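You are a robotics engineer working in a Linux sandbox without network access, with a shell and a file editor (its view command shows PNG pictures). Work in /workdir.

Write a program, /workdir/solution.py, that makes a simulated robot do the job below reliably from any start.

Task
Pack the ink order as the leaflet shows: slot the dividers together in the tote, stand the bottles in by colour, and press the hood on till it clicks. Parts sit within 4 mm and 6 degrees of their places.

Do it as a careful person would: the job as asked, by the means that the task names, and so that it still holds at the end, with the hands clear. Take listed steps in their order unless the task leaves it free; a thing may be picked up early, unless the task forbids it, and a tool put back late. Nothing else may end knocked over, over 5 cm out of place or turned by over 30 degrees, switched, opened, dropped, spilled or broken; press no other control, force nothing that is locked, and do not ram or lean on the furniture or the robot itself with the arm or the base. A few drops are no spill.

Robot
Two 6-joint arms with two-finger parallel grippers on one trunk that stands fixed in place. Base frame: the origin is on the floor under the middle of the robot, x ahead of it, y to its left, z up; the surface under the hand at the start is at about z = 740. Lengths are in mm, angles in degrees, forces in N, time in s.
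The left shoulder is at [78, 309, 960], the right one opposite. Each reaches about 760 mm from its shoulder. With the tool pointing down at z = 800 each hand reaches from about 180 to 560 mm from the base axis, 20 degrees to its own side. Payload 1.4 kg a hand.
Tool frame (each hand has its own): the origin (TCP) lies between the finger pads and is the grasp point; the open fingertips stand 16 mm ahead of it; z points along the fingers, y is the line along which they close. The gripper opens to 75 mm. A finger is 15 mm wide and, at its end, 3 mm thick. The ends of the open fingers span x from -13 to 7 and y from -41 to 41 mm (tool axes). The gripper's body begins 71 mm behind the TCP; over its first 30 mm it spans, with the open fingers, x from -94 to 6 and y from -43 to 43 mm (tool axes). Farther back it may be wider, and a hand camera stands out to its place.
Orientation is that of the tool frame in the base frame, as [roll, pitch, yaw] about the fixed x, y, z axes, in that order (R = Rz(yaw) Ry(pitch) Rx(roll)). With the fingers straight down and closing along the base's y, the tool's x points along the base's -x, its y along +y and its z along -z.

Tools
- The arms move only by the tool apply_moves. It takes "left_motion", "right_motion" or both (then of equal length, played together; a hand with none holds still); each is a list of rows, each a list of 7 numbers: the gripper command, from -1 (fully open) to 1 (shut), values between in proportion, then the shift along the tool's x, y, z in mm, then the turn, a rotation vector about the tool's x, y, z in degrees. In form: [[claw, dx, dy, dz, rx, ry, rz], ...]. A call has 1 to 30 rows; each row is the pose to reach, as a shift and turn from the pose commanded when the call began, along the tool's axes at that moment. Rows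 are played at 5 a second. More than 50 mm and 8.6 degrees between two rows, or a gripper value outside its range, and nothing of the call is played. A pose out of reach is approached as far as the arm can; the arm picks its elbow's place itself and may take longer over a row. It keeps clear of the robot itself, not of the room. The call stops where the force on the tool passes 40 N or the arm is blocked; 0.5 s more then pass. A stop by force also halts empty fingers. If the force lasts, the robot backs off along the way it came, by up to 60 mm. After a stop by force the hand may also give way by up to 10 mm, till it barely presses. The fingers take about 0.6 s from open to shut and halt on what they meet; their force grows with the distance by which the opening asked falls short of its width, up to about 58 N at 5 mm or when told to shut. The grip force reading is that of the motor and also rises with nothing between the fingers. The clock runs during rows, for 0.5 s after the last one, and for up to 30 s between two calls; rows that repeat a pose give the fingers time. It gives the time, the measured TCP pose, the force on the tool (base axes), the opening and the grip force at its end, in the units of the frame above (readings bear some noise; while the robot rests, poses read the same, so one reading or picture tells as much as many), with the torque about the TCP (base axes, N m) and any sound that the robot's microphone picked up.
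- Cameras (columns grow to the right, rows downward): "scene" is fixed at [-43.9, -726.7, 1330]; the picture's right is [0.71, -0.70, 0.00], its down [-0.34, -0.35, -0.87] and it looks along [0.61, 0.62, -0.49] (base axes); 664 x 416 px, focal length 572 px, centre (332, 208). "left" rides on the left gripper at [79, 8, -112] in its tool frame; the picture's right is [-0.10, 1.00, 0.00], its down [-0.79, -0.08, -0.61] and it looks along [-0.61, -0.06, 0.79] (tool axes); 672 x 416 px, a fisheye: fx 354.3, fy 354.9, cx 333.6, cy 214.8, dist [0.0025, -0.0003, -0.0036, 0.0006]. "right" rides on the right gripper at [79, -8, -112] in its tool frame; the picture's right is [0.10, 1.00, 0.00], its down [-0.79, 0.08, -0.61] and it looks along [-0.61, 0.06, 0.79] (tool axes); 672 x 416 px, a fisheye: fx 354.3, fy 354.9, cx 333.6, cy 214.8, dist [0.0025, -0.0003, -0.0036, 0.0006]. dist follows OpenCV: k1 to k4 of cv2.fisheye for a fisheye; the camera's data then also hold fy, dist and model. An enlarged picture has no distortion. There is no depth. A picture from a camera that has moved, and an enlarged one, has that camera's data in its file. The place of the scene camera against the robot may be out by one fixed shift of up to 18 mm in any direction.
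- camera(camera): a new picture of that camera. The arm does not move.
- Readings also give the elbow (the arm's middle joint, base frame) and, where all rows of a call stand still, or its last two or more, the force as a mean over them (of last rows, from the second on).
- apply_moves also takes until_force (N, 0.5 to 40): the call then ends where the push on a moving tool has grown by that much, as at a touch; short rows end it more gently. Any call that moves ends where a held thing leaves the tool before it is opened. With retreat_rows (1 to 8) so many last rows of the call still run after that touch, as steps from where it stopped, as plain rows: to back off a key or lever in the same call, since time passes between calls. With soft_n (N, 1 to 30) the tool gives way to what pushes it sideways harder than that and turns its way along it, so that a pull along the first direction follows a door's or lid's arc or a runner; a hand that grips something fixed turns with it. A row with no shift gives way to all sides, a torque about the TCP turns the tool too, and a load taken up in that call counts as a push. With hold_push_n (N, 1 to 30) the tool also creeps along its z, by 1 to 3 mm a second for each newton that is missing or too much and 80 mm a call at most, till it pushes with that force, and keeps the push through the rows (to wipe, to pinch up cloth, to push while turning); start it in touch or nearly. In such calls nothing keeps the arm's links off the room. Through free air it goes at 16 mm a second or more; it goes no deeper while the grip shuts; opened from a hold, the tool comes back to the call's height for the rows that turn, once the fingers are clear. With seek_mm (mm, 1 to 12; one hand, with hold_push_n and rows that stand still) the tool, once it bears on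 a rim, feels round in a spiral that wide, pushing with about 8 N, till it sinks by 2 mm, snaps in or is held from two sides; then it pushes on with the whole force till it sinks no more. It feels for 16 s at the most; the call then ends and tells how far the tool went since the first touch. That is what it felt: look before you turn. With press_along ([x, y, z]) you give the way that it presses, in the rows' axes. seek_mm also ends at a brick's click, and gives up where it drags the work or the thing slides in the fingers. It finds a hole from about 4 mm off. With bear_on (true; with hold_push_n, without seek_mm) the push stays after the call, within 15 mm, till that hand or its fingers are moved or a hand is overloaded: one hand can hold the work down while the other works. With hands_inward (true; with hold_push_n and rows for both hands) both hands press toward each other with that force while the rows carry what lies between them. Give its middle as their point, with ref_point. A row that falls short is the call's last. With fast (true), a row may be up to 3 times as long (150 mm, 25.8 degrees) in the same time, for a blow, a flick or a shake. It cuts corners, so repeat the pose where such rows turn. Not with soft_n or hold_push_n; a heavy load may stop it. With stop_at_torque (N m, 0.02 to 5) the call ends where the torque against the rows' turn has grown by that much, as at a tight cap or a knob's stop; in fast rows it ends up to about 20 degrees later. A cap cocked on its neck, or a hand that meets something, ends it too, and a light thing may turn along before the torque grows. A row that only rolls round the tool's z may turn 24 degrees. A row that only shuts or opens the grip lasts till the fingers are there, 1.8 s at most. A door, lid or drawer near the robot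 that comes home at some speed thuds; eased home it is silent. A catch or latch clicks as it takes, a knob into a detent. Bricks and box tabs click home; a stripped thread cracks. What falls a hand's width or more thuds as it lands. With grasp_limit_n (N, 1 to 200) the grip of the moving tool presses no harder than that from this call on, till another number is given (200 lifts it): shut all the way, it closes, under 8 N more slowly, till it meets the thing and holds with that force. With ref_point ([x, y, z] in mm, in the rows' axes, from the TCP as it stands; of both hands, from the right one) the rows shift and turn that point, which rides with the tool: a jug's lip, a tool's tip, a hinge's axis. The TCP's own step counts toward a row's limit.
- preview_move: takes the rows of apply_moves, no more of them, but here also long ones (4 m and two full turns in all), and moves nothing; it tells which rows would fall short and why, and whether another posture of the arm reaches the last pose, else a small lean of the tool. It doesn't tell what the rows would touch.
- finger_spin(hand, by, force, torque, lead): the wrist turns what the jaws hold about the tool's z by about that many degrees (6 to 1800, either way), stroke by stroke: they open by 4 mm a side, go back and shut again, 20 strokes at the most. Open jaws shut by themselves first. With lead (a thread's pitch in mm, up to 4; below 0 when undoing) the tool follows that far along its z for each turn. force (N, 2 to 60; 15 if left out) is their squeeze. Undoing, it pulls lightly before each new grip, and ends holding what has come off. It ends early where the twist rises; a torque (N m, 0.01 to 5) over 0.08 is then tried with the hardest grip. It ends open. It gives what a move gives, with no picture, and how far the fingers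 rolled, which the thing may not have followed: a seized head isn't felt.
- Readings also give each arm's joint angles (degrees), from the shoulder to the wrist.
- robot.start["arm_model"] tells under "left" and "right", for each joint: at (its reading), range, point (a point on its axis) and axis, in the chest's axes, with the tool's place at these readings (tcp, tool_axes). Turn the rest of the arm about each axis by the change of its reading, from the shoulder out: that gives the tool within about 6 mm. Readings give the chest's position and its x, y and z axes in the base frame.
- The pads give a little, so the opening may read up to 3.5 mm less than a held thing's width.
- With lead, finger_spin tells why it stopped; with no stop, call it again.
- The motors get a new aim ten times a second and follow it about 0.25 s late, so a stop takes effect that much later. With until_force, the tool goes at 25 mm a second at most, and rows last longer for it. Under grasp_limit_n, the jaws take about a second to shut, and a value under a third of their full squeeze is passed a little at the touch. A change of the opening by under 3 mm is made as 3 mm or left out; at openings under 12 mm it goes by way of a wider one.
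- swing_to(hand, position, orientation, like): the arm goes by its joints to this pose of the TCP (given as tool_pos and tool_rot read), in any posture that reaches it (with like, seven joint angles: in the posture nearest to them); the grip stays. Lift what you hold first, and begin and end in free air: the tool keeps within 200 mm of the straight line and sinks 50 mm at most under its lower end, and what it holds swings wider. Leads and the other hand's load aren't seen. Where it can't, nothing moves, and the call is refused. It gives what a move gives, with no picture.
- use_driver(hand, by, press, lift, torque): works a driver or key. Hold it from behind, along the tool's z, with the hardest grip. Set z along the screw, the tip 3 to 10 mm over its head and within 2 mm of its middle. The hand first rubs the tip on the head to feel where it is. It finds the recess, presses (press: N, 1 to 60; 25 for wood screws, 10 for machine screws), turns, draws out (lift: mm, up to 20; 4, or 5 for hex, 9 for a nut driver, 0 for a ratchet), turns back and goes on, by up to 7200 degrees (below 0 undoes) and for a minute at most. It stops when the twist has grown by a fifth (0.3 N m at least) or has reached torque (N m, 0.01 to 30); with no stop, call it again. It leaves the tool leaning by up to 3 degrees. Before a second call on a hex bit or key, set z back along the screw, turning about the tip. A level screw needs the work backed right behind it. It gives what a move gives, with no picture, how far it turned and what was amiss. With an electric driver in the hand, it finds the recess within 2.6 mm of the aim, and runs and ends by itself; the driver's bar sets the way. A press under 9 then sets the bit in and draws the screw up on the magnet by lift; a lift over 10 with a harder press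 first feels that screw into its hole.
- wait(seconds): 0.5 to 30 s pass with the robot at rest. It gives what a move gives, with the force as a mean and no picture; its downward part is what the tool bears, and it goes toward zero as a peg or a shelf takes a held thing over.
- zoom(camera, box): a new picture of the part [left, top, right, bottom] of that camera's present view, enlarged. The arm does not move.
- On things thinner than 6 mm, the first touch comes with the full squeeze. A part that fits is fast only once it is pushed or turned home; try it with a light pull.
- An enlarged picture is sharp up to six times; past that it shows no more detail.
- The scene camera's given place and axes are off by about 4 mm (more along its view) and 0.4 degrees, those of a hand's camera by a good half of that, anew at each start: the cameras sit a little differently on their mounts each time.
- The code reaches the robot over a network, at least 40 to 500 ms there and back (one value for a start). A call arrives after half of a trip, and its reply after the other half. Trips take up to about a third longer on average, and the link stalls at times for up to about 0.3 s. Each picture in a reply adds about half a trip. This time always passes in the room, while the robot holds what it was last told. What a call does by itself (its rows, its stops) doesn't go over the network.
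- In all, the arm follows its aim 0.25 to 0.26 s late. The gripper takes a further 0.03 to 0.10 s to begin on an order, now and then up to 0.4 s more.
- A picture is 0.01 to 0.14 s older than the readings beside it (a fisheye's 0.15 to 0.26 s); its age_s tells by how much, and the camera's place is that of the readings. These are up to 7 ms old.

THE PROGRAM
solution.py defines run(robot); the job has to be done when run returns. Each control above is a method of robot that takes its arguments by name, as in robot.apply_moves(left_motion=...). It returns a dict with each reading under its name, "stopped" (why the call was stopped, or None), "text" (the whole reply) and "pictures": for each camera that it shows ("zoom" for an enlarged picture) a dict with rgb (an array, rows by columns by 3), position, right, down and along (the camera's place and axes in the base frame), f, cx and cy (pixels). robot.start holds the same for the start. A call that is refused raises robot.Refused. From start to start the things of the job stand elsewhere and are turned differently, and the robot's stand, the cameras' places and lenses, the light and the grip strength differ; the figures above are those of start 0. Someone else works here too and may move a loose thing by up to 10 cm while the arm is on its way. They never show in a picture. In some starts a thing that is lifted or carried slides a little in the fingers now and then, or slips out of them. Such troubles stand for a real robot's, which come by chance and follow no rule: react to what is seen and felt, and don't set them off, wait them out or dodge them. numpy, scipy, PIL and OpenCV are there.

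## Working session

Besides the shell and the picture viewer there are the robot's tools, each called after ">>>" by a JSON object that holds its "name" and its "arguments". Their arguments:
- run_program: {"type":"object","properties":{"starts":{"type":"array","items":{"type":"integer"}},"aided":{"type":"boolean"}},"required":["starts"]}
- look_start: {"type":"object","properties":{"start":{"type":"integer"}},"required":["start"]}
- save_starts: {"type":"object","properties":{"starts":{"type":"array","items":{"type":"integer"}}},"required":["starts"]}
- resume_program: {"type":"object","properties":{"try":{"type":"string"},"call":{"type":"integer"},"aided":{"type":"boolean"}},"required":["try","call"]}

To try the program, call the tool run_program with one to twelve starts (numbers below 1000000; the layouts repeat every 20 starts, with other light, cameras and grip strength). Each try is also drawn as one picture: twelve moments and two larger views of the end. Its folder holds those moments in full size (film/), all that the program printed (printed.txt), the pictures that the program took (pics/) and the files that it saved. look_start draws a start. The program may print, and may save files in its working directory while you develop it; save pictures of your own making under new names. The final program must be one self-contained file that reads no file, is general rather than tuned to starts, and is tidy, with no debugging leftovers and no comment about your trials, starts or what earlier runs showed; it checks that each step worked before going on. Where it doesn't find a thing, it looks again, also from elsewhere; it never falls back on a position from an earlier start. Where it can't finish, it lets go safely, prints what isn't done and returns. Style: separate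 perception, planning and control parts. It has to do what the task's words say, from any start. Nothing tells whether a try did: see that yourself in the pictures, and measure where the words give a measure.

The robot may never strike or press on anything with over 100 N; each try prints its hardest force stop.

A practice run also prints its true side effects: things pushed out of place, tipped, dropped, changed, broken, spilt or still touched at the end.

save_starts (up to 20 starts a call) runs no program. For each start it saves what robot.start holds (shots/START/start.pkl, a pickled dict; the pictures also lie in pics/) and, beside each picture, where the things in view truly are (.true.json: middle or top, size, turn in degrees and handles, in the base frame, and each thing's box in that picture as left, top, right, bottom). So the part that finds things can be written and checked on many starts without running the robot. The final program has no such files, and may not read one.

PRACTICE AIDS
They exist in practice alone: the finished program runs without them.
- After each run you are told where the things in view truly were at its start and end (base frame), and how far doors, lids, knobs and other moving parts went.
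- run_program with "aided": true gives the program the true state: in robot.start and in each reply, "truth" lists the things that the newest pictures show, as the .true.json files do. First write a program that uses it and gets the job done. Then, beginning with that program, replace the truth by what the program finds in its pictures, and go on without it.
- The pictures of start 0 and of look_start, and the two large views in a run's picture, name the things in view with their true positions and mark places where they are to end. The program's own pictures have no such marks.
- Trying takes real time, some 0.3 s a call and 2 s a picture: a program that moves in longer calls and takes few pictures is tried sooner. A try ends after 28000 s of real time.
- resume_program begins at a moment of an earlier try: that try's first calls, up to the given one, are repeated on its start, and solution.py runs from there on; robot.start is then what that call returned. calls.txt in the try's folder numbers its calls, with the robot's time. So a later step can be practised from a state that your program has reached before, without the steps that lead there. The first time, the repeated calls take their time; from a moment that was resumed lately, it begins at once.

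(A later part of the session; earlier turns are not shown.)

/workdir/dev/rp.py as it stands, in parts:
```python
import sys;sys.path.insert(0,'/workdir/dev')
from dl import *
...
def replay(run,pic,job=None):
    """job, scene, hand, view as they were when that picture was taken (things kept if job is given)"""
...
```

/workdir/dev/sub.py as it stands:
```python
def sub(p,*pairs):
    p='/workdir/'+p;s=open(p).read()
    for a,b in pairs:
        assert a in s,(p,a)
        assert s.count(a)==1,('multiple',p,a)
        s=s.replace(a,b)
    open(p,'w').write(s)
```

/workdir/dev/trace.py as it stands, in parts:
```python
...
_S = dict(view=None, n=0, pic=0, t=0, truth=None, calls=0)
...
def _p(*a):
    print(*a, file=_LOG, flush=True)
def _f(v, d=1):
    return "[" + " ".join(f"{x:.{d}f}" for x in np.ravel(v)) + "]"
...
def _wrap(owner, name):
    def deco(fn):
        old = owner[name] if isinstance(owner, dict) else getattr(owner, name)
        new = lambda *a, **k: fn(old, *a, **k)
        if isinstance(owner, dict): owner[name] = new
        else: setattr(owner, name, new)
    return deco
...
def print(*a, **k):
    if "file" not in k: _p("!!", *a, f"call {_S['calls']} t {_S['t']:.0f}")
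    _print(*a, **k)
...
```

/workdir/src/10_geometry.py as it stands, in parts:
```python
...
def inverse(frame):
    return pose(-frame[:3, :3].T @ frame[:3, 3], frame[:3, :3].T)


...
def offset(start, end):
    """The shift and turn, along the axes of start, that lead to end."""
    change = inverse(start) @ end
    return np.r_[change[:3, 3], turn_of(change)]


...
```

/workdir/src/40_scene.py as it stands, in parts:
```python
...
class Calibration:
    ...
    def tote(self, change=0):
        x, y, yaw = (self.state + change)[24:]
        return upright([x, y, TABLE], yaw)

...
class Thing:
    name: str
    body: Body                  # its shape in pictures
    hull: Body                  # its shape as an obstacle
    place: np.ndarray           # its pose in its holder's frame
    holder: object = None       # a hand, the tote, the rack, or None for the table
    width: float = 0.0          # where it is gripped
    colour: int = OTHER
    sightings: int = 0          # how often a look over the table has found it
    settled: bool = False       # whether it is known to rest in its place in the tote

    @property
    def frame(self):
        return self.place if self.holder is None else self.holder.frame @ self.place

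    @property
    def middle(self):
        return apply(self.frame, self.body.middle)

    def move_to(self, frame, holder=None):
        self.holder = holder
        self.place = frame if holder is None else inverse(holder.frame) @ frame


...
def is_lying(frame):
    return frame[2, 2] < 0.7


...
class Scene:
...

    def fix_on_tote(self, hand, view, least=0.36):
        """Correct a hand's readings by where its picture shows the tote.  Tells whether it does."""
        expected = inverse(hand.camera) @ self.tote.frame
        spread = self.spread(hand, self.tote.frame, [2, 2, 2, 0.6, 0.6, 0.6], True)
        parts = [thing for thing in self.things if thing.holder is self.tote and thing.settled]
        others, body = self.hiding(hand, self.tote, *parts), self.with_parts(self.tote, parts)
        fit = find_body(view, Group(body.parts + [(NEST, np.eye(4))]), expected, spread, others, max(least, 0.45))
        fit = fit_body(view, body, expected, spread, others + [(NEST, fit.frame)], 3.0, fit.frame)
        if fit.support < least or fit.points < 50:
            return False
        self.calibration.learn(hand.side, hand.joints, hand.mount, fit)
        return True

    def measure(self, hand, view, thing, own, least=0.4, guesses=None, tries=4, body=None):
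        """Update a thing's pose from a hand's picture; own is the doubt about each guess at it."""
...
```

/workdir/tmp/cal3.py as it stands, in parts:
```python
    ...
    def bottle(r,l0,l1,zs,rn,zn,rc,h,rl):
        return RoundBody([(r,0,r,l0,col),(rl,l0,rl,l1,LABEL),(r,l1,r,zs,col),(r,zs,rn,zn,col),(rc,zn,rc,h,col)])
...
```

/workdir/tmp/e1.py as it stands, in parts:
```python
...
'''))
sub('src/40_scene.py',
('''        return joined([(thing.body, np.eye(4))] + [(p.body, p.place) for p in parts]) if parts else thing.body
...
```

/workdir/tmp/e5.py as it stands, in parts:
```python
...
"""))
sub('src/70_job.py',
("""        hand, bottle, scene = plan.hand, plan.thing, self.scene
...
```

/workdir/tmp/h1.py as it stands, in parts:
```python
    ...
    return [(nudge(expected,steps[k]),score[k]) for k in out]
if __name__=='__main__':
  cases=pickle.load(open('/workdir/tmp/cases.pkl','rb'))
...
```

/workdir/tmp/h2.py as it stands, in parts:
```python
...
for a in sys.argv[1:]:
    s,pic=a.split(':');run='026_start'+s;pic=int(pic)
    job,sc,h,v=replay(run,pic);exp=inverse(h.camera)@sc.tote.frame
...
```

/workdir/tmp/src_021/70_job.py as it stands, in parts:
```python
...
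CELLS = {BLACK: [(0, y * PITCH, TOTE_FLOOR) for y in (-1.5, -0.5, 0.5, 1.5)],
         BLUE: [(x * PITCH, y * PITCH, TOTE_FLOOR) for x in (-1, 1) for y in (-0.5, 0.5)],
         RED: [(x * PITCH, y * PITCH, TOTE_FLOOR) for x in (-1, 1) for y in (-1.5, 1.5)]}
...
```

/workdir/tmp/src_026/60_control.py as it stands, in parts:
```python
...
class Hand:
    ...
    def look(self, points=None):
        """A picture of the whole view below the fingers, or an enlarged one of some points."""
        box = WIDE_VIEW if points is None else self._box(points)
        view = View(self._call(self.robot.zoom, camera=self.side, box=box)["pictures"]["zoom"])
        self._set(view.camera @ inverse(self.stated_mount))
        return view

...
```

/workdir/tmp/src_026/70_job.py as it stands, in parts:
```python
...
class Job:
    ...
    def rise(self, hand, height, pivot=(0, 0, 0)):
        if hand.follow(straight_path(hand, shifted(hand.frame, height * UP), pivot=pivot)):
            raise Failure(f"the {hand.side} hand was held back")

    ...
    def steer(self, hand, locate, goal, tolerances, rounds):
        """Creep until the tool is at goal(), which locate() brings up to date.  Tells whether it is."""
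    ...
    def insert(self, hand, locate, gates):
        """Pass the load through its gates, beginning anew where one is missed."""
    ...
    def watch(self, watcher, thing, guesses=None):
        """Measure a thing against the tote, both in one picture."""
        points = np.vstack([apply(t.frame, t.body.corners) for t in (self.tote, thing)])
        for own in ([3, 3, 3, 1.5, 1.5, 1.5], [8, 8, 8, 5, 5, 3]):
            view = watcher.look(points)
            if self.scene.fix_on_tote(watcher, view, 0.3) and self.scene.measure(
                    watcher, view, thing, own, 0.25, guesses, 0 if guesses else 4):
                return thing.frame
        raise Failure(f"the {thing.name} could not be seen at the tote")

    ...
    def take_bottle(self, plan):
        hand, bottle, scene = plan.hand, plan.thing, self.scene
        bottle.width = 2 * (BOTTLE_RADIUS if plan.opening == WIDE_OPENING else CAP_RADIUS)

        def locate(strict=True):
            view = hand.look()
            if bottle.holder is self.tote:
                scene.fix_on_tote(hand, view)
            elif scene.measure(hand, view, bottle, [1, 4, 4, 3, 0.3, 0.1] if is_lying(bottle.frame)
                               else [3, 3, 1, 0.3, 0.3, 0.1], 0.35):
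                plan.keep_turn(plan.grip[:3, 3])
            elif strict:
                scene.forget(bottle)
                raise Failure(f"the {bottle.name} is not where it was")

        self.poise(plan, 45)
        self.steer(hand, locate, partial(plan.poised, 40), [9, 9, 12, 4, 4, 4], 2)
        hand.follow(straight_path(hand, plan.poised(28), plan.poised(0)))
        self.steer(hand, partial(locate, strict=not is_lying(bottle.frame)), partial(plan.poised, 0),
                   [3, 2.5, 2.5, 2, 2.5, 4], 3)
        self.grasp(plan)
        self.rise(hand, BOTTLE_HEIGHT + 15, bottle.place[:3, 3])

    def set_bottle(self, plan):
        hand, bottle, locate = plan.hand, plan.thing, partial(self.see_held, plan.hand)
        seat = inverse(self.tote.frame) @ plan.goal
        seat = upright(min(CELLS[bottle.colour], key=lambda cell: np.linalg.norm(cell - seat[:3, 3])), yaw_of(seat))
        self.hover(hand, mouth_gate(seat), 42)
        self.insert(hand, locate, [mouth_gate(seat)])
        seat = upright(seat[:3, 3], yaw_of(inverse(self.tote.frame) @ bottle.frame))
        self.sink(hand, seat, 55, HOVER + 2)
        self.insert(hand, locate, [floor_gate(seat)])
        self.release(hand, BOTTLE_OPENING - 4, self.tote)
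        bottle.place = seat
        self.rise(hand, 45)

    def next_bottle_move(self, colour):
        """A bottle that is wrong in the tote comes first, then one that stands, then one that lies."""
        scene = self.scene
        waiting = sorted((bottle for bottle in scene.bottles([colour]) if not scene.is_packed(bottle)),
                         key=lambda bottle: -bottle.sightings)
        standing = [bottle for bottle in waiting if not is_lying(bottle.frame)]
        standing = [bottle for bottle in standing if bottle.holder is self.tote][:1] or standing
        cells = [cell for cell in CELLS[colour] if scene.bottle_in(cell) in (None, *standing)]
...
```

```bash
cd /workdir && export OMP_NUM_THREADS=1 && cat > tmp/e2.py <<'E'
import sys;sys.path.insert(0,'/workdir/dev')
from sub import sub
sub('src/40_scene.py',
('''    settled: bool = False       # whether it is known to rest in its place in the tote
''',''),
('''        parts = [thing for thing in self.things if thing.holder is self.tote and thing.settled]
''','''        parts = [thing for thing in self.things if thing.holder is self.tote and thing not in (self.hood, loose)]
'''),
('def fix_on_tote(self, hand, view, least=0.36):','def fix_on_tote(self, hand, view, least=0.36, loose=None):'))
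sub('src/70_job.py',('self.scene.fix_on_tote(watcher, view, 0.3) and','self.scene.fix_on_tote(watcher, view, 0.3, thing) and'))
E
python tmp/e2.py; cat > tmp/h3.py <<'E'
import sys;sys.path.insert(0,'/workdir/dev')
from rp import *
import re
L=[]
_fb=fit_body
def fit_body(*a,**k):
    f=_fb(*a,**k);L.append(f);return f
import dl;dl.fit_body=fit_body
if __name__=='__main__':
  bad=sorted({tuple(l.split()[:2]) for k in '01' for l in open(f'/workdir/tmp/h1_{k}.txt') if 'BAD' in l})
  for s,pic in bad[int(sys.argv[1])::2]:
    run='026_start'+s;pic=int(pic)
    job,sc,h,v=replay(run,pic);exp=inverse(h.camera)@sc.tote.frame;L.clear();t0=time.process_time()
    ok=sc.fix_on_tote(h,v);f=L[-1]
    print(s,pic,ok,f'final s{f.support:.2f} n{f.points}',offset(exp,f.frame).round(1),'|',*[f'{g.support:.2f}({np.abs(offset(g.frame,f.frame)[:3]).max():.1f})' for g in L[:-1]],'t%.1f'%(time.process_time()-t0),flush=True)
E
(timeout 560 python tmp/h3.py 0 > tmp/h3_0.txt 2>&1 & timeout 560 python tmp/h3.py 1 > tmp/h3_1.txt 2>&1; wait); sort tmp/h3_?.txt | cut -c1-220
```

```text
64 18 True final s0.68 n665 [-0.  -3.  -0.4  0.1 -1.1  0.1] | 0.65(0.2) 0.65(0.2) 0.58(1.6) 0.51(2.7) t0.5
65 43 True final s0.60 n782 [ 1.2 -7.3 -0.8  0.1 -0.5 -0.3] | 0.43(4.5) 0.58(0.2) 0.43(4.4) 0.59(0.1) t0.7
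66 14 True final s0.67 n607 [ -2.7 -12.3   4.    3.5   2.1  -1. ] | 0.27(11.1) 0.34(8.7) 0.34(8.0) 0.33(11.3) 0.64(0.1) 0.64(0.1) 0.64(0.0) 0.64(0.1) t1.1
66 47 True final s0.69 n838 [ 7.5 -0.5  3.7  3.8  0.5  0.5] | 0.15(7.2) 0.39(0.4) 0.42(0.6) 0.27(2.1) 0.62(0.1) 0.63(0.1) 0.60(0.6) 0.61(0.1) t1.5
67 128 True final s0.43 n639 [ 3.5  6.5  2.7  1.2 -0.2  0.5] | 0.14(6.2) 0.43(0.1) 0.35(0.4) 0.30(1.3) 0.36(3.6) 0.44(0.1) 0.40(1.7) 0.41(1.8) 0.36(3.6) 0.43(0.0) 0.41(1.6) 0.37(2.9) 0.33(4.6) 0.40(1.6) 0.41(1.9) 0.37(3.
67 129 True final s0.46 n685 [ 4.4  5.3  2.5  1.4 -0.5  0.4] | 0.17(4.1) 0.46(0.1) 0.44(0.3) 0.32(1.6) t0.6
67 130 True final s0.45 n651 [ 4.1  4.6  3.1  1.2 -0.3  0.3] | 0.18(3.4) 0.44(0.0) 0.38(0.4) 0.34(1.1) 0.27(5.0) 0.37(2.4) 0.33(3.0) 0.32(2.7) 0.28(4.6) 0.44(0.1) 0.37(2.4) 0.44(0.1) 0.25(7.5) 0.39(1.5) 0.38(2.1) 0.33(3.
67 131 True final s0.46 n650 [ 4.3  4.8  2.9  1.3 -0.3  0.2] | 0.17(4.4) 0.46(0.0) 0.46(0.0) 0.39(0.4) t0.6
67 178 True final s0.42 n435 [ 1.3  8.9  3.   2.  -0.1  0.2] | 0.15(6.9) 0.42(0.2) 0.41(0.2) 0.35(2.9) 0.42(0.8) 0.42(0.1) 0.42(0.1) 0.34(2.6) 0.41(0.8) 0.42(0.1) 0.42(0.1) 0.42(0.1) 0.42(0.8) 0.42(0.1) 0.42(0.1) 0.34(2.
67 227 True final s0.48 n1270 [-4.1 -3.7 -2.3  0.2  0.4  0.4] | 0.48(1.1) 0.48(1.1) 0.47(1.5) 0.40(4.8) t1.3
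68 13 True final s0.67 n647 [-4.2 -4.8 -1.3 -0.4 -0.5 -0.4] | 0.64(0.1) 0.65(0.1) 0.63(0.1) 0.62(0.3) t0.4
68 149 True final s0.54 n717 [ 5.   5.8  5.1  0.8 -0.9 -0.1] | 0.16(6.3) 0.53(0.0) 0.52(0.1) 0.53(0.0) t0.6
68 207 True final s0.46 n437 [ 3.5  7.8  2.8  1.  -0.1 -0.6] | 0.12(6.3) 0.32(0.8) 0.36(0.9) 0.43(0.7) 0.39(1.3) 0.45(0.1) 0.46(0.2) 0.45(0.2) t1.3
68 208 True final s0.41 n427 [ 5.   5.3  2.3  0.6 -0.4 -0.9] | 0.15(5.6) 0.32(0.2) 0.37(0.3) 0.23(2.0) 0.40(0.9) 0.41(0.1) 0.40(0.0) 0.38(1.1) 0.36(1.4) 0.41(0.1) 0.41(0.1) 0.38(1.1) 0.37(1.6) 0.41(0.1) 0.41(0.2) 0.36(1.
68 209 True final s0.42 n421 [ 5.6  3.9  1.8  0.1 -0.3 -1.1] | 0.15(7.9) 0.31(1.0) 0.37(0.7) 0.24(0.7) 0.42(0.3) 0.41(0.5) 0.41(0.6) 0.35(1.6) 0.41(0.1) 0.41(0.5) 0.42(0.5) 0.42(0.6) 0.42(0.3) 0.41(0.5) 0.41(0.4) 0.42(0.
68 228 True final s0.42 n781 [-1.4 -1.1  3.8  0.8 -0.5  0.6] | 0.41(0.3) 0.41(0.3) 0.40(0.3) 0.37(4.1) 0.38(1.2) 0.36(4.8) 0.40(1.2) 0.39(1.1) 0.39(1.3) 0.36(4.7) 0.40(0.7) 0.39(1.1) 0.38(1.2) 0.36(4.7) 0.40(1.0) 0.39(1.
69 122 True final s0.54 n684 [ 4.7  0.   1.1  0.1 -0.7 -0.1] | 0.28(3.0) 0.53(0.0) 0.54(0.0) 0.45(2.1) t0.6
69 138 True final s0.45 n871 [ 3.1  5.2 -0.5  0.7  0.   0.9] | 0.30(1.1) 0.46(0.0) 0.45(0.1) 0.42(0.2) t0.7
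69 17 True final s0.65 n721 [ 0.1 -7.7  2.9 -0.4  1.8 -0.9] | 0.36(5.6) 0.44(2.3) 0.44(2.1) 0.44(3.3) 0.59(0.1) 0.59(0.1) 0.59(0.0) 0.59(0.1) t1.2
69 195 True final s0.50 n1171 [-1.1  4.3  1.  -0.4  0.3 -0.2] | 0.32(2.5) 0.49(0.2) 0.49(0.2) 0.48(0.2) t1.0
69 207 True final s0.60 n1089 [-4.6  2.4 -0.9 -0.2  0.5  0.3] | 0.58(0.7) 0.58(0.7) 0.58(0.7) 0.58(0.8) t1.2
70 41 True final s0.72 n878 [-4.8  1.2  2.   0.1  0.3  0.5] | 0.68(0.1) 0.68(0.1) 0.68(0.1) 0.68(0.1) t0.6
70 42 True final s0.67 n769 [ 2.4 -8.5 -1.6  0.3 -0.5 -0.3] | 0.44(9.3) 0.63(0.2) 0.48(4.2) 0.63(0.2) t0.6
72 203 True final s0.49 n1211 [ 0.2 -1.9 -1.   1.8  0.   0.5] | 0.33(1.1) 0.50(0.6) 0.50(0.5) 0.49(0.4) t1.2
72 83 True final s0.56 n800 [-4.8  0.2  0.2 -0.2 -0.2  0. ] | 0.36(3.0) 0.50(0.5) 0.49(0.6) 0.49(0.9) t0.5
72 88 True final s0.55 n962 [ 5.3  4.4 -2.2 -0.1 -0.3  0.5] | 0.27(3.4) 0.54(0.3) 0.53(0.3) 0.54(0.3) t0.7
74 14 True final s0.62 n297 [-5.5 -5.3 -4.5 -0.  -0.2 -0.6] | 0.36(13.8) 0.62(0.1) 0.43(0.5) 0.50(2.4) t0.3
74 141 True final s0.41 n743 [ 4.   5.5  4.1  0.6 -0.4 -0.5] | 0.16(7.6) 0.41(0.1) 0.41(0.2) 0.41(0.1) 0.39(0.4) 0.41(0.1) 0.40(0.4) 0.40(0.4) 0.38(0.6) 0.41(0.1) 0.41(0.1) 0.40(0.4) 0.33(0.7) 0.41(0.1) 0.40(0.4) 0.38(0.
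74 25 True final s0.59 n781 [-7.3 -5.7 -5.5 -0.1  0.1 -0.5] | 0.16(6.2) 0.52(0.7) 0.52(0.4) 0.35(4.1) t0.5
74 84 True final s0.53 n709 [ 2.7  7.5  3.8  1.5 -0.3  0.6] | 0.22(6.7) 0.51(0.3) 0.51(0.3) 0.50(0.3) t0.6
75 130 True final s0.44 n582 [-3.4  7.6  3.8  1.  -0.1  0.4] | 0.13(6.9) 0.44(0.0) 0.36(1.3) 0.42(0.2) 0.26(10.2) 0.31(2.9) 0.26(9.8) 0.27(9.4) 0.17(14.0) 0.26(9.8) 0.24(8.9) 0.27(9.4) 0.25(10.9) 0.26(9.9) 0.26(9.9) 0.27
75 131 True final s0.41 n643 [-2.7  6.2  3.6  0.9 -0.1  0.1] | 0.15(4.5) 0.40(0.1) 0.41(0.1) 0.32(1.9) 0.23(5.3) 0.39(0.9) 0.32(2.7) 0.26(8.5) 0.23(4.4) 0.37(1.5) 0.33(2.7) 0.30(2.9) 0.23(4.5) 0.39(0.9) 0.37(1.6) 0.30(3.
75 132 True final s0.42 n630 [-2.2  6.   4.   1.1 -0.2  0.1] | 0.15(3.9) 0.41(0.1) 0.30(2.5) 0.32(2.3) 0.24(5.0) 0.40(0.8) 0.31(2.6) 0.26(8.3) 0.27(4.7) 0.40(0.8) 0.40(0.8) 0.28(4.3) 0.18(4.3) 0.28(3.0) 0.30(2.8) 0.34(1.
75 133 True final s0.43 n594 [-2.5  5.9  3.5  1.  -0.1  0.2] | 0.16(4.0) 0.43(0.1) 0.34(1.5) 0.30(2.3) 0.27(8.7) 0.26(8.7) 0.26(8.1) 0.25(8.4) 0.26(8.1) 0.29(3.3) 0.29(4.4) 0.32(2.7) 0.26(8.1) 0.30(3.0) 0.28(4.4) 0.26(8.
75 134 True final s0.43 n605 [-2.8  5.5  3.5  0.8 -0.   0. ] | 0.17(3.7) 0.43(0.0) 0.35(1.0) 0.30(1.9) 0.18(7.8) 0.27(4.1) 0.26(8.5) 0.28(4.1) 0.16(6.3) 0.28(4.2) 0.28(4.1) 0.26(5.0) 0.16(7.6) 0.29(3.7) 0.30(3.5) 0.25(6.
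75 135 True final s0.42 n581 [-2.1  5.4  4.2  1.  -0.2  0. ] | 0.20(4.1) 0.43(0.0) 0.31(2.5) 0.34(1.6) 0.26(5.0) 0.31(2.6) 0.30(2.9) 0.32(2.4) 0.20(5.4) 0.32(1.9) 0.30(2.4) 0.28(2.8) 0.20(5.4) 0.29(2.5) 0.25(5.9) 0.30(3.
75 136 False final s0.36 n586 [-2.6  4.9  2.5  0.9  0.1  0.2] | 0.24(4.2) 0.36(0.1) 0.36(0.2) 0.31(1.8) 0.21(7.9) 0.25(7.5) 0.24(6.9) 0.23(5.5) 0.22(7.8) 0.24(6.7) 0.25(7.6) 0.26(3.9) 0.24(7.8) 0.25(6.8) 0.25(7.5) 0.24(7
75 137 False final s0.33 n545 [-2.8  5.6  3.2  1.1  0.2 -0.1] | 0.27(2.6) 0.33(0.2) 0.30(0.2) 0.32(2.6) 0.23(8.5) 0.24(5.4) 0.21(7.6) 0.21(7.2) 0.16(9.8) 0.22(7.4) 0.22(7.5) 0.21(5.4) 0.17(8.9) 0.22(7.1) 0.22(7.4) 0.24(5
75 138 False final s0.34 n541 [-2.2  5.7  4.2  1.1  0.2 -0.1] | 0.27(2.6) 0.33(0.1) 0.33(0.0) 0.32(2.2) 0.14(12.6) 0.21(7.4) 0.21(7.1) 0.20(7.8) 0.21(8.6) 0.22(7.4) 0.21(5.8) 0.22(7.8) 0.17(11.8) 0.21(7.4) 0.22(7.1) 0.22
75 139 True final s0.39 n482 [-3.5  4.5  5.2  0.6  0.4 -0.5] | 0.29(2.2) 0.34(2.2) 0.38(0.1) 0.35(1.4) 0.19(11.5) 0.23(8.8) 0.21(9.0) 0.21(5.5) 0.19(12.1) 0.23(8.7) 0.21(9.0) 0.21(5.5) 0.22(9.6) 0.26(4.4) 0.24(7.4) 0.22(
75 143 False final s0.36 n777 [-2.   6.   2.   1.3  0.1  0.3] | 0.26(2.8) 0.36(0.2) 0.29(1.7) 0.35(0.9) 0.18(5.8) 0.33(1.1) 0.27(2.8) 0.37(0.2) 0.23(4.0) 0.36(0.2) 0.33(0.9) 0.27(2.8) 0.20(3.5) 0.33(1.1) 0.27(2.4) 0.28(2
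75 144 True final s0.36 n774 [-1.8  4.9  1.8  1.3  0.1  0.2] | 0.35(0.3) 0.37(0.1) 0.36(0.1) 0.33(1.4) 0.18(5.4) 0.33(1.3) 0.28(2.5) 0.26(3.5) 0.13(9.0) 0.28(2.5) 0.27(3.4) 0.24(3.7) 0.19(3.8) 0.34(0.7) 0.37(0.2) 0.33(1.
75 145 False final s0.33 n573 [-3.3  6.4  2.6  1.3  0.5  0.4] | 0.19(2.8) 0.33(0.0) 0.34(0.2) 0.34(0.0) 0.28(1.9) 0.34(0.0) 0.31(0.2) 0.34(0.0) 0.29(1.6) 0.34(0.0) 0.33(0.0) 0.29(0.3) 0.28(1.5) 0.34(0.0) 0.34(0.1) 0.28(1
75 146 False final s0.33 n561 [-2.9  4.9  2.7  1.2  0.5  0.2] | 0.33(0.6) 0.34(0.4) 0.34(0.4) 0.34(0.1) 0.26(1.3) 0.33(0.4) 0.34(0.4) 0.27(1.5) 0.26(1.4) 0.34(0.4) 0.32(0.5) 0.34(1.0) 0.26(1.4) 0.34(0.4) 0.31(1.2) 0.26(2
75 147 False final s0.33 n551 [-2.8  5.   2.3  1.2  0.5  0.1] | 0.32(0.6) 0.33(0.1) 0.32(0.2) 0.33(0.1) 0.26(1.6) 0.32(0.1) 0.31(0.2) 0.27(1.2) 0.23(3.4) 0.33(0.2) 0.33(0.2) 0.27(1.4) 0.26(1.5) 0.33(0.1) 0.27(1.2) 0.26(1
75 154 True final s0.38 n1164 [ 0.6  0.   0.2  0.5 -0.4  0.2] | 0.39(0.4) 0.39(0.4) 0.37(1.2) 0.34(1.9) 0.39(0.4) 0.38(0.2) 0.36(1.0) 0.39(0.4) 0.38(0.3) 0.36(1.0) 0.39(0.4) 0.38(0.2) 0.38(0.3) 0.36(1.0) t4.5
75 156 True final s0.37 n1108 [ 0.3 -1.2  0.2  0.2 -0.  -0.1] | 0.37(0.3) 0.36(0.3) 0.35(1.1) 0.34(2.1) 0.37(0.3) 0.36(0.2) 0.36(1.9) 0.35(1.0) 0.37(0.3) 0.36(0.2) 0.36(1.9) 0.36(0.4) 0.37(0.3) 0.36(2.0) 0.36(0.2) 0.35(1
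75 157 True final s0.37 n1091 [-0.2 -1.2 -0.6  0.2  0.   0.1] | 0.36(0.2) 0.36(0.3) 0.35(2.2) 0.35(1.4) 0.36(0.3) 0.36(0.2) 0.34(1.1) 0.36(0.3) 0.36(0.3) 0.36(0.2) 0.36(0.3) 0.36(0.2) 0.36(0.3) t4.0
75 184 False final s0.34 n424 [ 4.9  3.2  3.5  0.8 -0.8  0. ] | 0.21(5.1) 0.33(0.7) 0.31(1.1) 0.29(3.0) 0.33(0.3) 0.33(0.2) 0.33(1.0) 0.33(0.2) 0.33(0.3) 0.33(0.5) 0.33(0.3) 0.32(0.3) 0.33(0.5) t2.2
75 202 True final s0.41 n1259 [ 3.4 15.3 -3.8  1.1 -0.3  1.1] | 0.19(13.5) 0.30(2.2) 0.21(7.0) 0.19(13.0) 0.40(0.3) 0.40(0.2) 0.40(0.2) 0.40(0.3) 0.40(0.3) 0.40(0.2) 0.40(0.2) 0.39(0.3) 0.40(0.3) 0.40(0.2) 0.40(0.2) 0.40
75 203 True final s0.40 n1165 [ 3.4 13.3 -5.   0.6 -0.3  1. ] | 0.19(11.5) 0.31(1.2) 0.24(4.0) 0.23(6.4) 0.39(0.2) 0.39(0.2) 0.39(0.2) 0.40(0.4) 0.39(0.2) 0.39(0.2) 0.40(0.2) 0.39(0.3) 0.39(0.2) 0.39(0.2) 0.40(0.2) 0.40(
75 204 True final s0.40 n1172 [ 3.3 12.9 -4.9  0.6 -0.3  1. ] | 0.18(12.3) 0.29(4.6) 0.26(6.6) 0.26(5.8) 0.39(0.1) 0.39(0.3) 0.39(0.2) 0.39(0.2) 0.39(0.2) 0.39(0.2) 0.39(0.2) 0.37(0.8) 0.39(0.2) 0.39(0.3) 0.39(0.2) 0.39(
75 205 True final s0.40 n1183 [ 4.1 12.  -4.7  0.4 -0.4  0.9] | 0.19(10.7) 0.32(1.8) 0.29(4.2) 0.20(11.3) 0.39(0.7) 0.39(0.1) 0.39(0.1) 0.39(0.2) 0.40(0.1) 0.39(0.1) 0.39(0.1) 0.39(0.3) 0.39(0.8) 0.39(0.1) 0.39(0.1) 0.39
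75 206 True final s0.41 n1168 [ 4.7 12.1 -5.7  0.5 -0.4  1. ] | 0.19(11.5) 0.30(2.9) 0.27(6.0) 0.30(1.9) 0.39(1.2) 0.40(0.1) 0.40(0.1) 0.39(0.9) 0.39(1.0) 0.40(0.1) 0.40(0.1) 0.39(0.8) 0.39(1.1) 0.40(0.1) 0.40(0.1) 0.39(
75 207 True final s0.38 n840 [ 0.9  9.1 -4.5  1.  -0.4  1.2] | 0.24(6.8) 0.36(0.5) 0.27(6.5) 0.36(0.2) 0.36(0.4) 0.36(0.2) 0.36(0.2) 0.36(0.4) 0.36(0.4) 0.36(0.2) 0.36(0.2) 0.36(0.3) 0.36(0.4) 0.36(0.2) 0.36(0.1) 0.36(0.
75 208 True final s0.39 n843 [ 0.8  3.5 -1.7  0.4  0.2  0. ] | 0.36(0.2) 0.36(0.6) 0.36(0.4) 0.30(3.4) 0.36(0.3) 0.36(0.2) 0.36(0.3) 0.36(0.2) 0.36(0.3) 0.36(0.2) t3.3
75 232 True final s0.40 n710 [-1.5 -2.3  1.   0.2 -0.2 -0.4] | 0.42(0.1) 0.42(0.1) 0.39(2.1) 0.40(0.4) 0.39(2.3) 0.42(0.0) 0.39(2.0) 0.39(2.4) 0.39(2.3) 0.42(0.1) 0.41(0.2) 0.39(2.4) 0.39(2.1) 0.42(0.0) 0.39(2.0) 0.39(0.
75 245 False final s0.32 n886 [-3.2 -4.1 -2.2 -0.4  1.9 -0.1] | 0.33(0.2) 0.36(2.6) 0.35(0.8) 0.35(1.5) 0.34(2.8) 0.36(2.5) 0.35(2.6) 0.34(0.9) 0.34(2.7) 0.36(2.5) 0.35(2.6) 0.35(1.3) 0.34(2.7) 0.36(2.5) 0.35(2.7) 0.35(1
75 72 True final s0.52 n715 [-8.4 13.3 -1.2  1.5  0.3  0.8] | 0.06(13.1) 0.13(11.6) 0.13(15.1) 0.13(14.8) 0.34(1.4) 0.51(0.1) 0.51(0.1) 0.51(0.1) t1.3
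76 124 True final s0.52 n716 [-3.5  5.3  0.   0.6 -0.1  0.3] | 0.19(3.1) 0.51(0.0) 0.52(0.1) 0.47(0.7) t0.6
76 14 True final s0.65 n699 [ 2.9 -0.9 -1.  -0.5 -1.3  0.2] | 0.63(0.1) 0.64(0.0) 0.64(0.1) 0.64(0.0) t0.5
76 143 True final s0.45 n650 [-1.1  1.1  0.4  0.1 -0.   0.2] | 0.45(0.0) 0.45(0.0) 0.45(0.3) 0.44(1.7) 0.45(0.0) 0.45(0.0) 0.45(0.0) 0.45(0.0) t1.6
76 43 True final s0.70 n926 [-2.8  3.9  1.4  0.5  0.1  0.3] | 0.64(0.3) 0.63(0.3) 0.63(0.3) 0.63(0.3) t0.6
76 76 True final s0.54 n774 [-9.2 14.2 -1.4  1.   0.2  0.7] | 0.07(13.9) 0.17(7.2) 0.15(11.8) 0.24(6.8) 0.32(2.4) 0.53(0.0) 0.39(1.8) 0.52(0.1) t1.3
77 13 True final s0.65 n663 [-1.5 -1.8 -0.3 -0.3 -0.5  0. ] | 0.62(0.1) 0.62(0.1) 0.61(0.1) 0.43(4.5) t0.5
77 195 True final s0.46 n387 [-0.9 -4.3  3.7 -0.3 -0.1 -0.4] | 0.29(2.8) 0.46(0.5) 0.46(0.5) 0.46(1.5) t0.5
77 224 True final s0.56 n1251 [ -6.1 -10.5  -0.9  -0.7  -0.5   0.4] | 0.14(10.1) 0.55(0.4) 0.45(1.4) 0.36(3.6) t1.2
77 234 True final s0.55 n847 [-1.4  3.   0.9 -0.1 -0.2  0.2] | 0.53(0.3) 0.53(0.3) 0.53(0.3) 0.53(0.2) t0.9
77 240 True final s0.55 n1249 [ 3.6  2.8  1.3 -0.5  0.  -0.3] | 0.26(3.1) 0.53(0.4) 0.53(0.4) 0.53(0.4) t1.2
77 76 True final s0.60 n751 [1.2 4.5 3.  0.8 0.1 0.6] | 0.31(3.3) 0.57(0.5) 0.58(0.7) 0.57(0.5) t0.5
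```

```bash
cd /workdir && export OMP_NUM_THREADS=1 && cat > tmp/e3.py <<'E'
import sys;sys.path.insert(0,'/workdir/dev')
from sub import sub
sub('src/40_scene.py',('view, least=0.36, loose=None','view, least=0.3, loose=None'))
sub('src/70_job.py',('self.scene.fix_on_tote(watcher, view, 0.3, thing) and','self.scene.fix_on_tote(watcher, view, loose=thing) and'),
('''        self.steer(hand, partial(locate, strict=not is_lying(bottle.frame)), partial(plan.poised, 0),
                   [3, 2.5, 2.5, 2, 2.5, 4], 3)
''','''        self.steer(hand, partial(locate, strict=False), partial(plan.poised, 0), [3, 2.5, 2.5, 2, 2.5, 4], 3)
'''),
('''        bottle.place = seat
        self.rise(hand, 45)
''','''        bottle.place = seat
        self.see_packed(hand, bottle)
        self.rise(hand, 45)
        self.see_packed(hand, bottle)

    def see_packed(self, hand, bottle):
        view = hand.look()
        self.scene.fix_on_tote(hand, view, loose=bottle)
        self.scene.measure(hand, view, bottle, [1.5, 1.5, 0.3, 0.3, 0.3, 0.1], 0.3, tries=0)
'''))
E
python tmp/e3.py; cat >> dev/trace.py <<'E'
_TRUTH = {}
@_wrap(Hand, "_call")
def _(old, self, control, **k):
    r = old(self, control, **k)
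    if r.get("truth"): _TRUTH[_S["pic"] + ("zoom" in r["pictures"]), "zoom" in r["pictures"]] = r["truth"]
    return r
@_wrap(Job, "see_packed")
def _(old, self, hand, b):
    r = old(self, hand, b); _p("  stands", b.name[:3], _f(b.place[:3, 3] - min(CELLS[b.colour], key=lambda c: np.linalg.norm(c - b.place[:3, 3])))); return r
_run3 = run
def run(robot):
    _run3(robot)
    if _TRUTH: _pk.dump(_TRUTH, open("truth.pkl", "wb"))
E
./mk.sh dev/trace.py; ls shots | head -3; python - <<'E'
import json,glob
f=glob.glob('/workdir/shots/0/pics/*scene*.true.json')[0]
print(open(f).read()[:1500])
E
```

```text
2376 solution.py
0
1
10
{"time_s": 0.0, "things": [{"name": "short divider", "centre": [563.0, 147.0, 782.0], "size": [147.0, 3.0, 72.0], "yaw": 1.0, "tilt": 0, "foot_top_z": [746.0, 818.0], "box": [216, 166, 275, 216]}, {"name": "short divider", "centre": [562.0, 185.0, 782.0], "size": [147.0, 3.0, 72.0], "yaw": 1.0, "tilt": 0, "foot_top_z": [746.0, 818.0], "box": [205, 161, 263, 214]}, {"name": "short divider", "centre": [562.0, 223.0, 782.0], "size": [147.0, 3.0, 72.0], "yaw": 1.0, "tilt": 0, "foot_top_z": [746.0, 818.0], "box": [195, 156, 252, 208]}, {"name": "long divider", "centre": [561.0, 261.0, 782.0], "size": [197.0, 3.0, 72.0], "yaw": 1.0, "tilt": 0, "foot_top_z": [746.0, 818.0], "box": [174, 148, 250, 206]}, {"name": "long divider", "centre": [561.0, 299.0, 782.0], "size": [197.0, 3.0, 72.0], "yaw": 1.0, "tilt": 0, "foot_top_z": [746.0, 818.0], "box": [164, 144, 240, 200]}, {"name": "red ink bottle", "centre": [515.0, -264.0, 791.0], "size": [43.0, 43.0, 102.0], "yaw": -90.0, "tilt": 0, "foot_top_z": [740.0, 842.0], "box": [368, 253, 397, 316]}, {"name": "blue ink bottle", "centre": [353.0, -134.0, 791.0], "size": [43.0, 43.0, 102.0], "yaw": -54.0, "tilt": 0,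 "foot_top_z": [740.0, 842.0], "box": [235, 261, 265, 327]}, {"name": "blue ink bottle", "centre": [366.0, -344.0, 791.0], "size": [43.0, 43.0, 102.0], "yaw": -42.0, "tilt": 0, "foot_top_z": [740.0, 842.0], "box": [338, 323, 371, 397]}, {"name": "red ink bottle", "centre": [631.0, -183.0, 791.0], "size": [43.0, 43.0, 102.0], "yaw": 4
```

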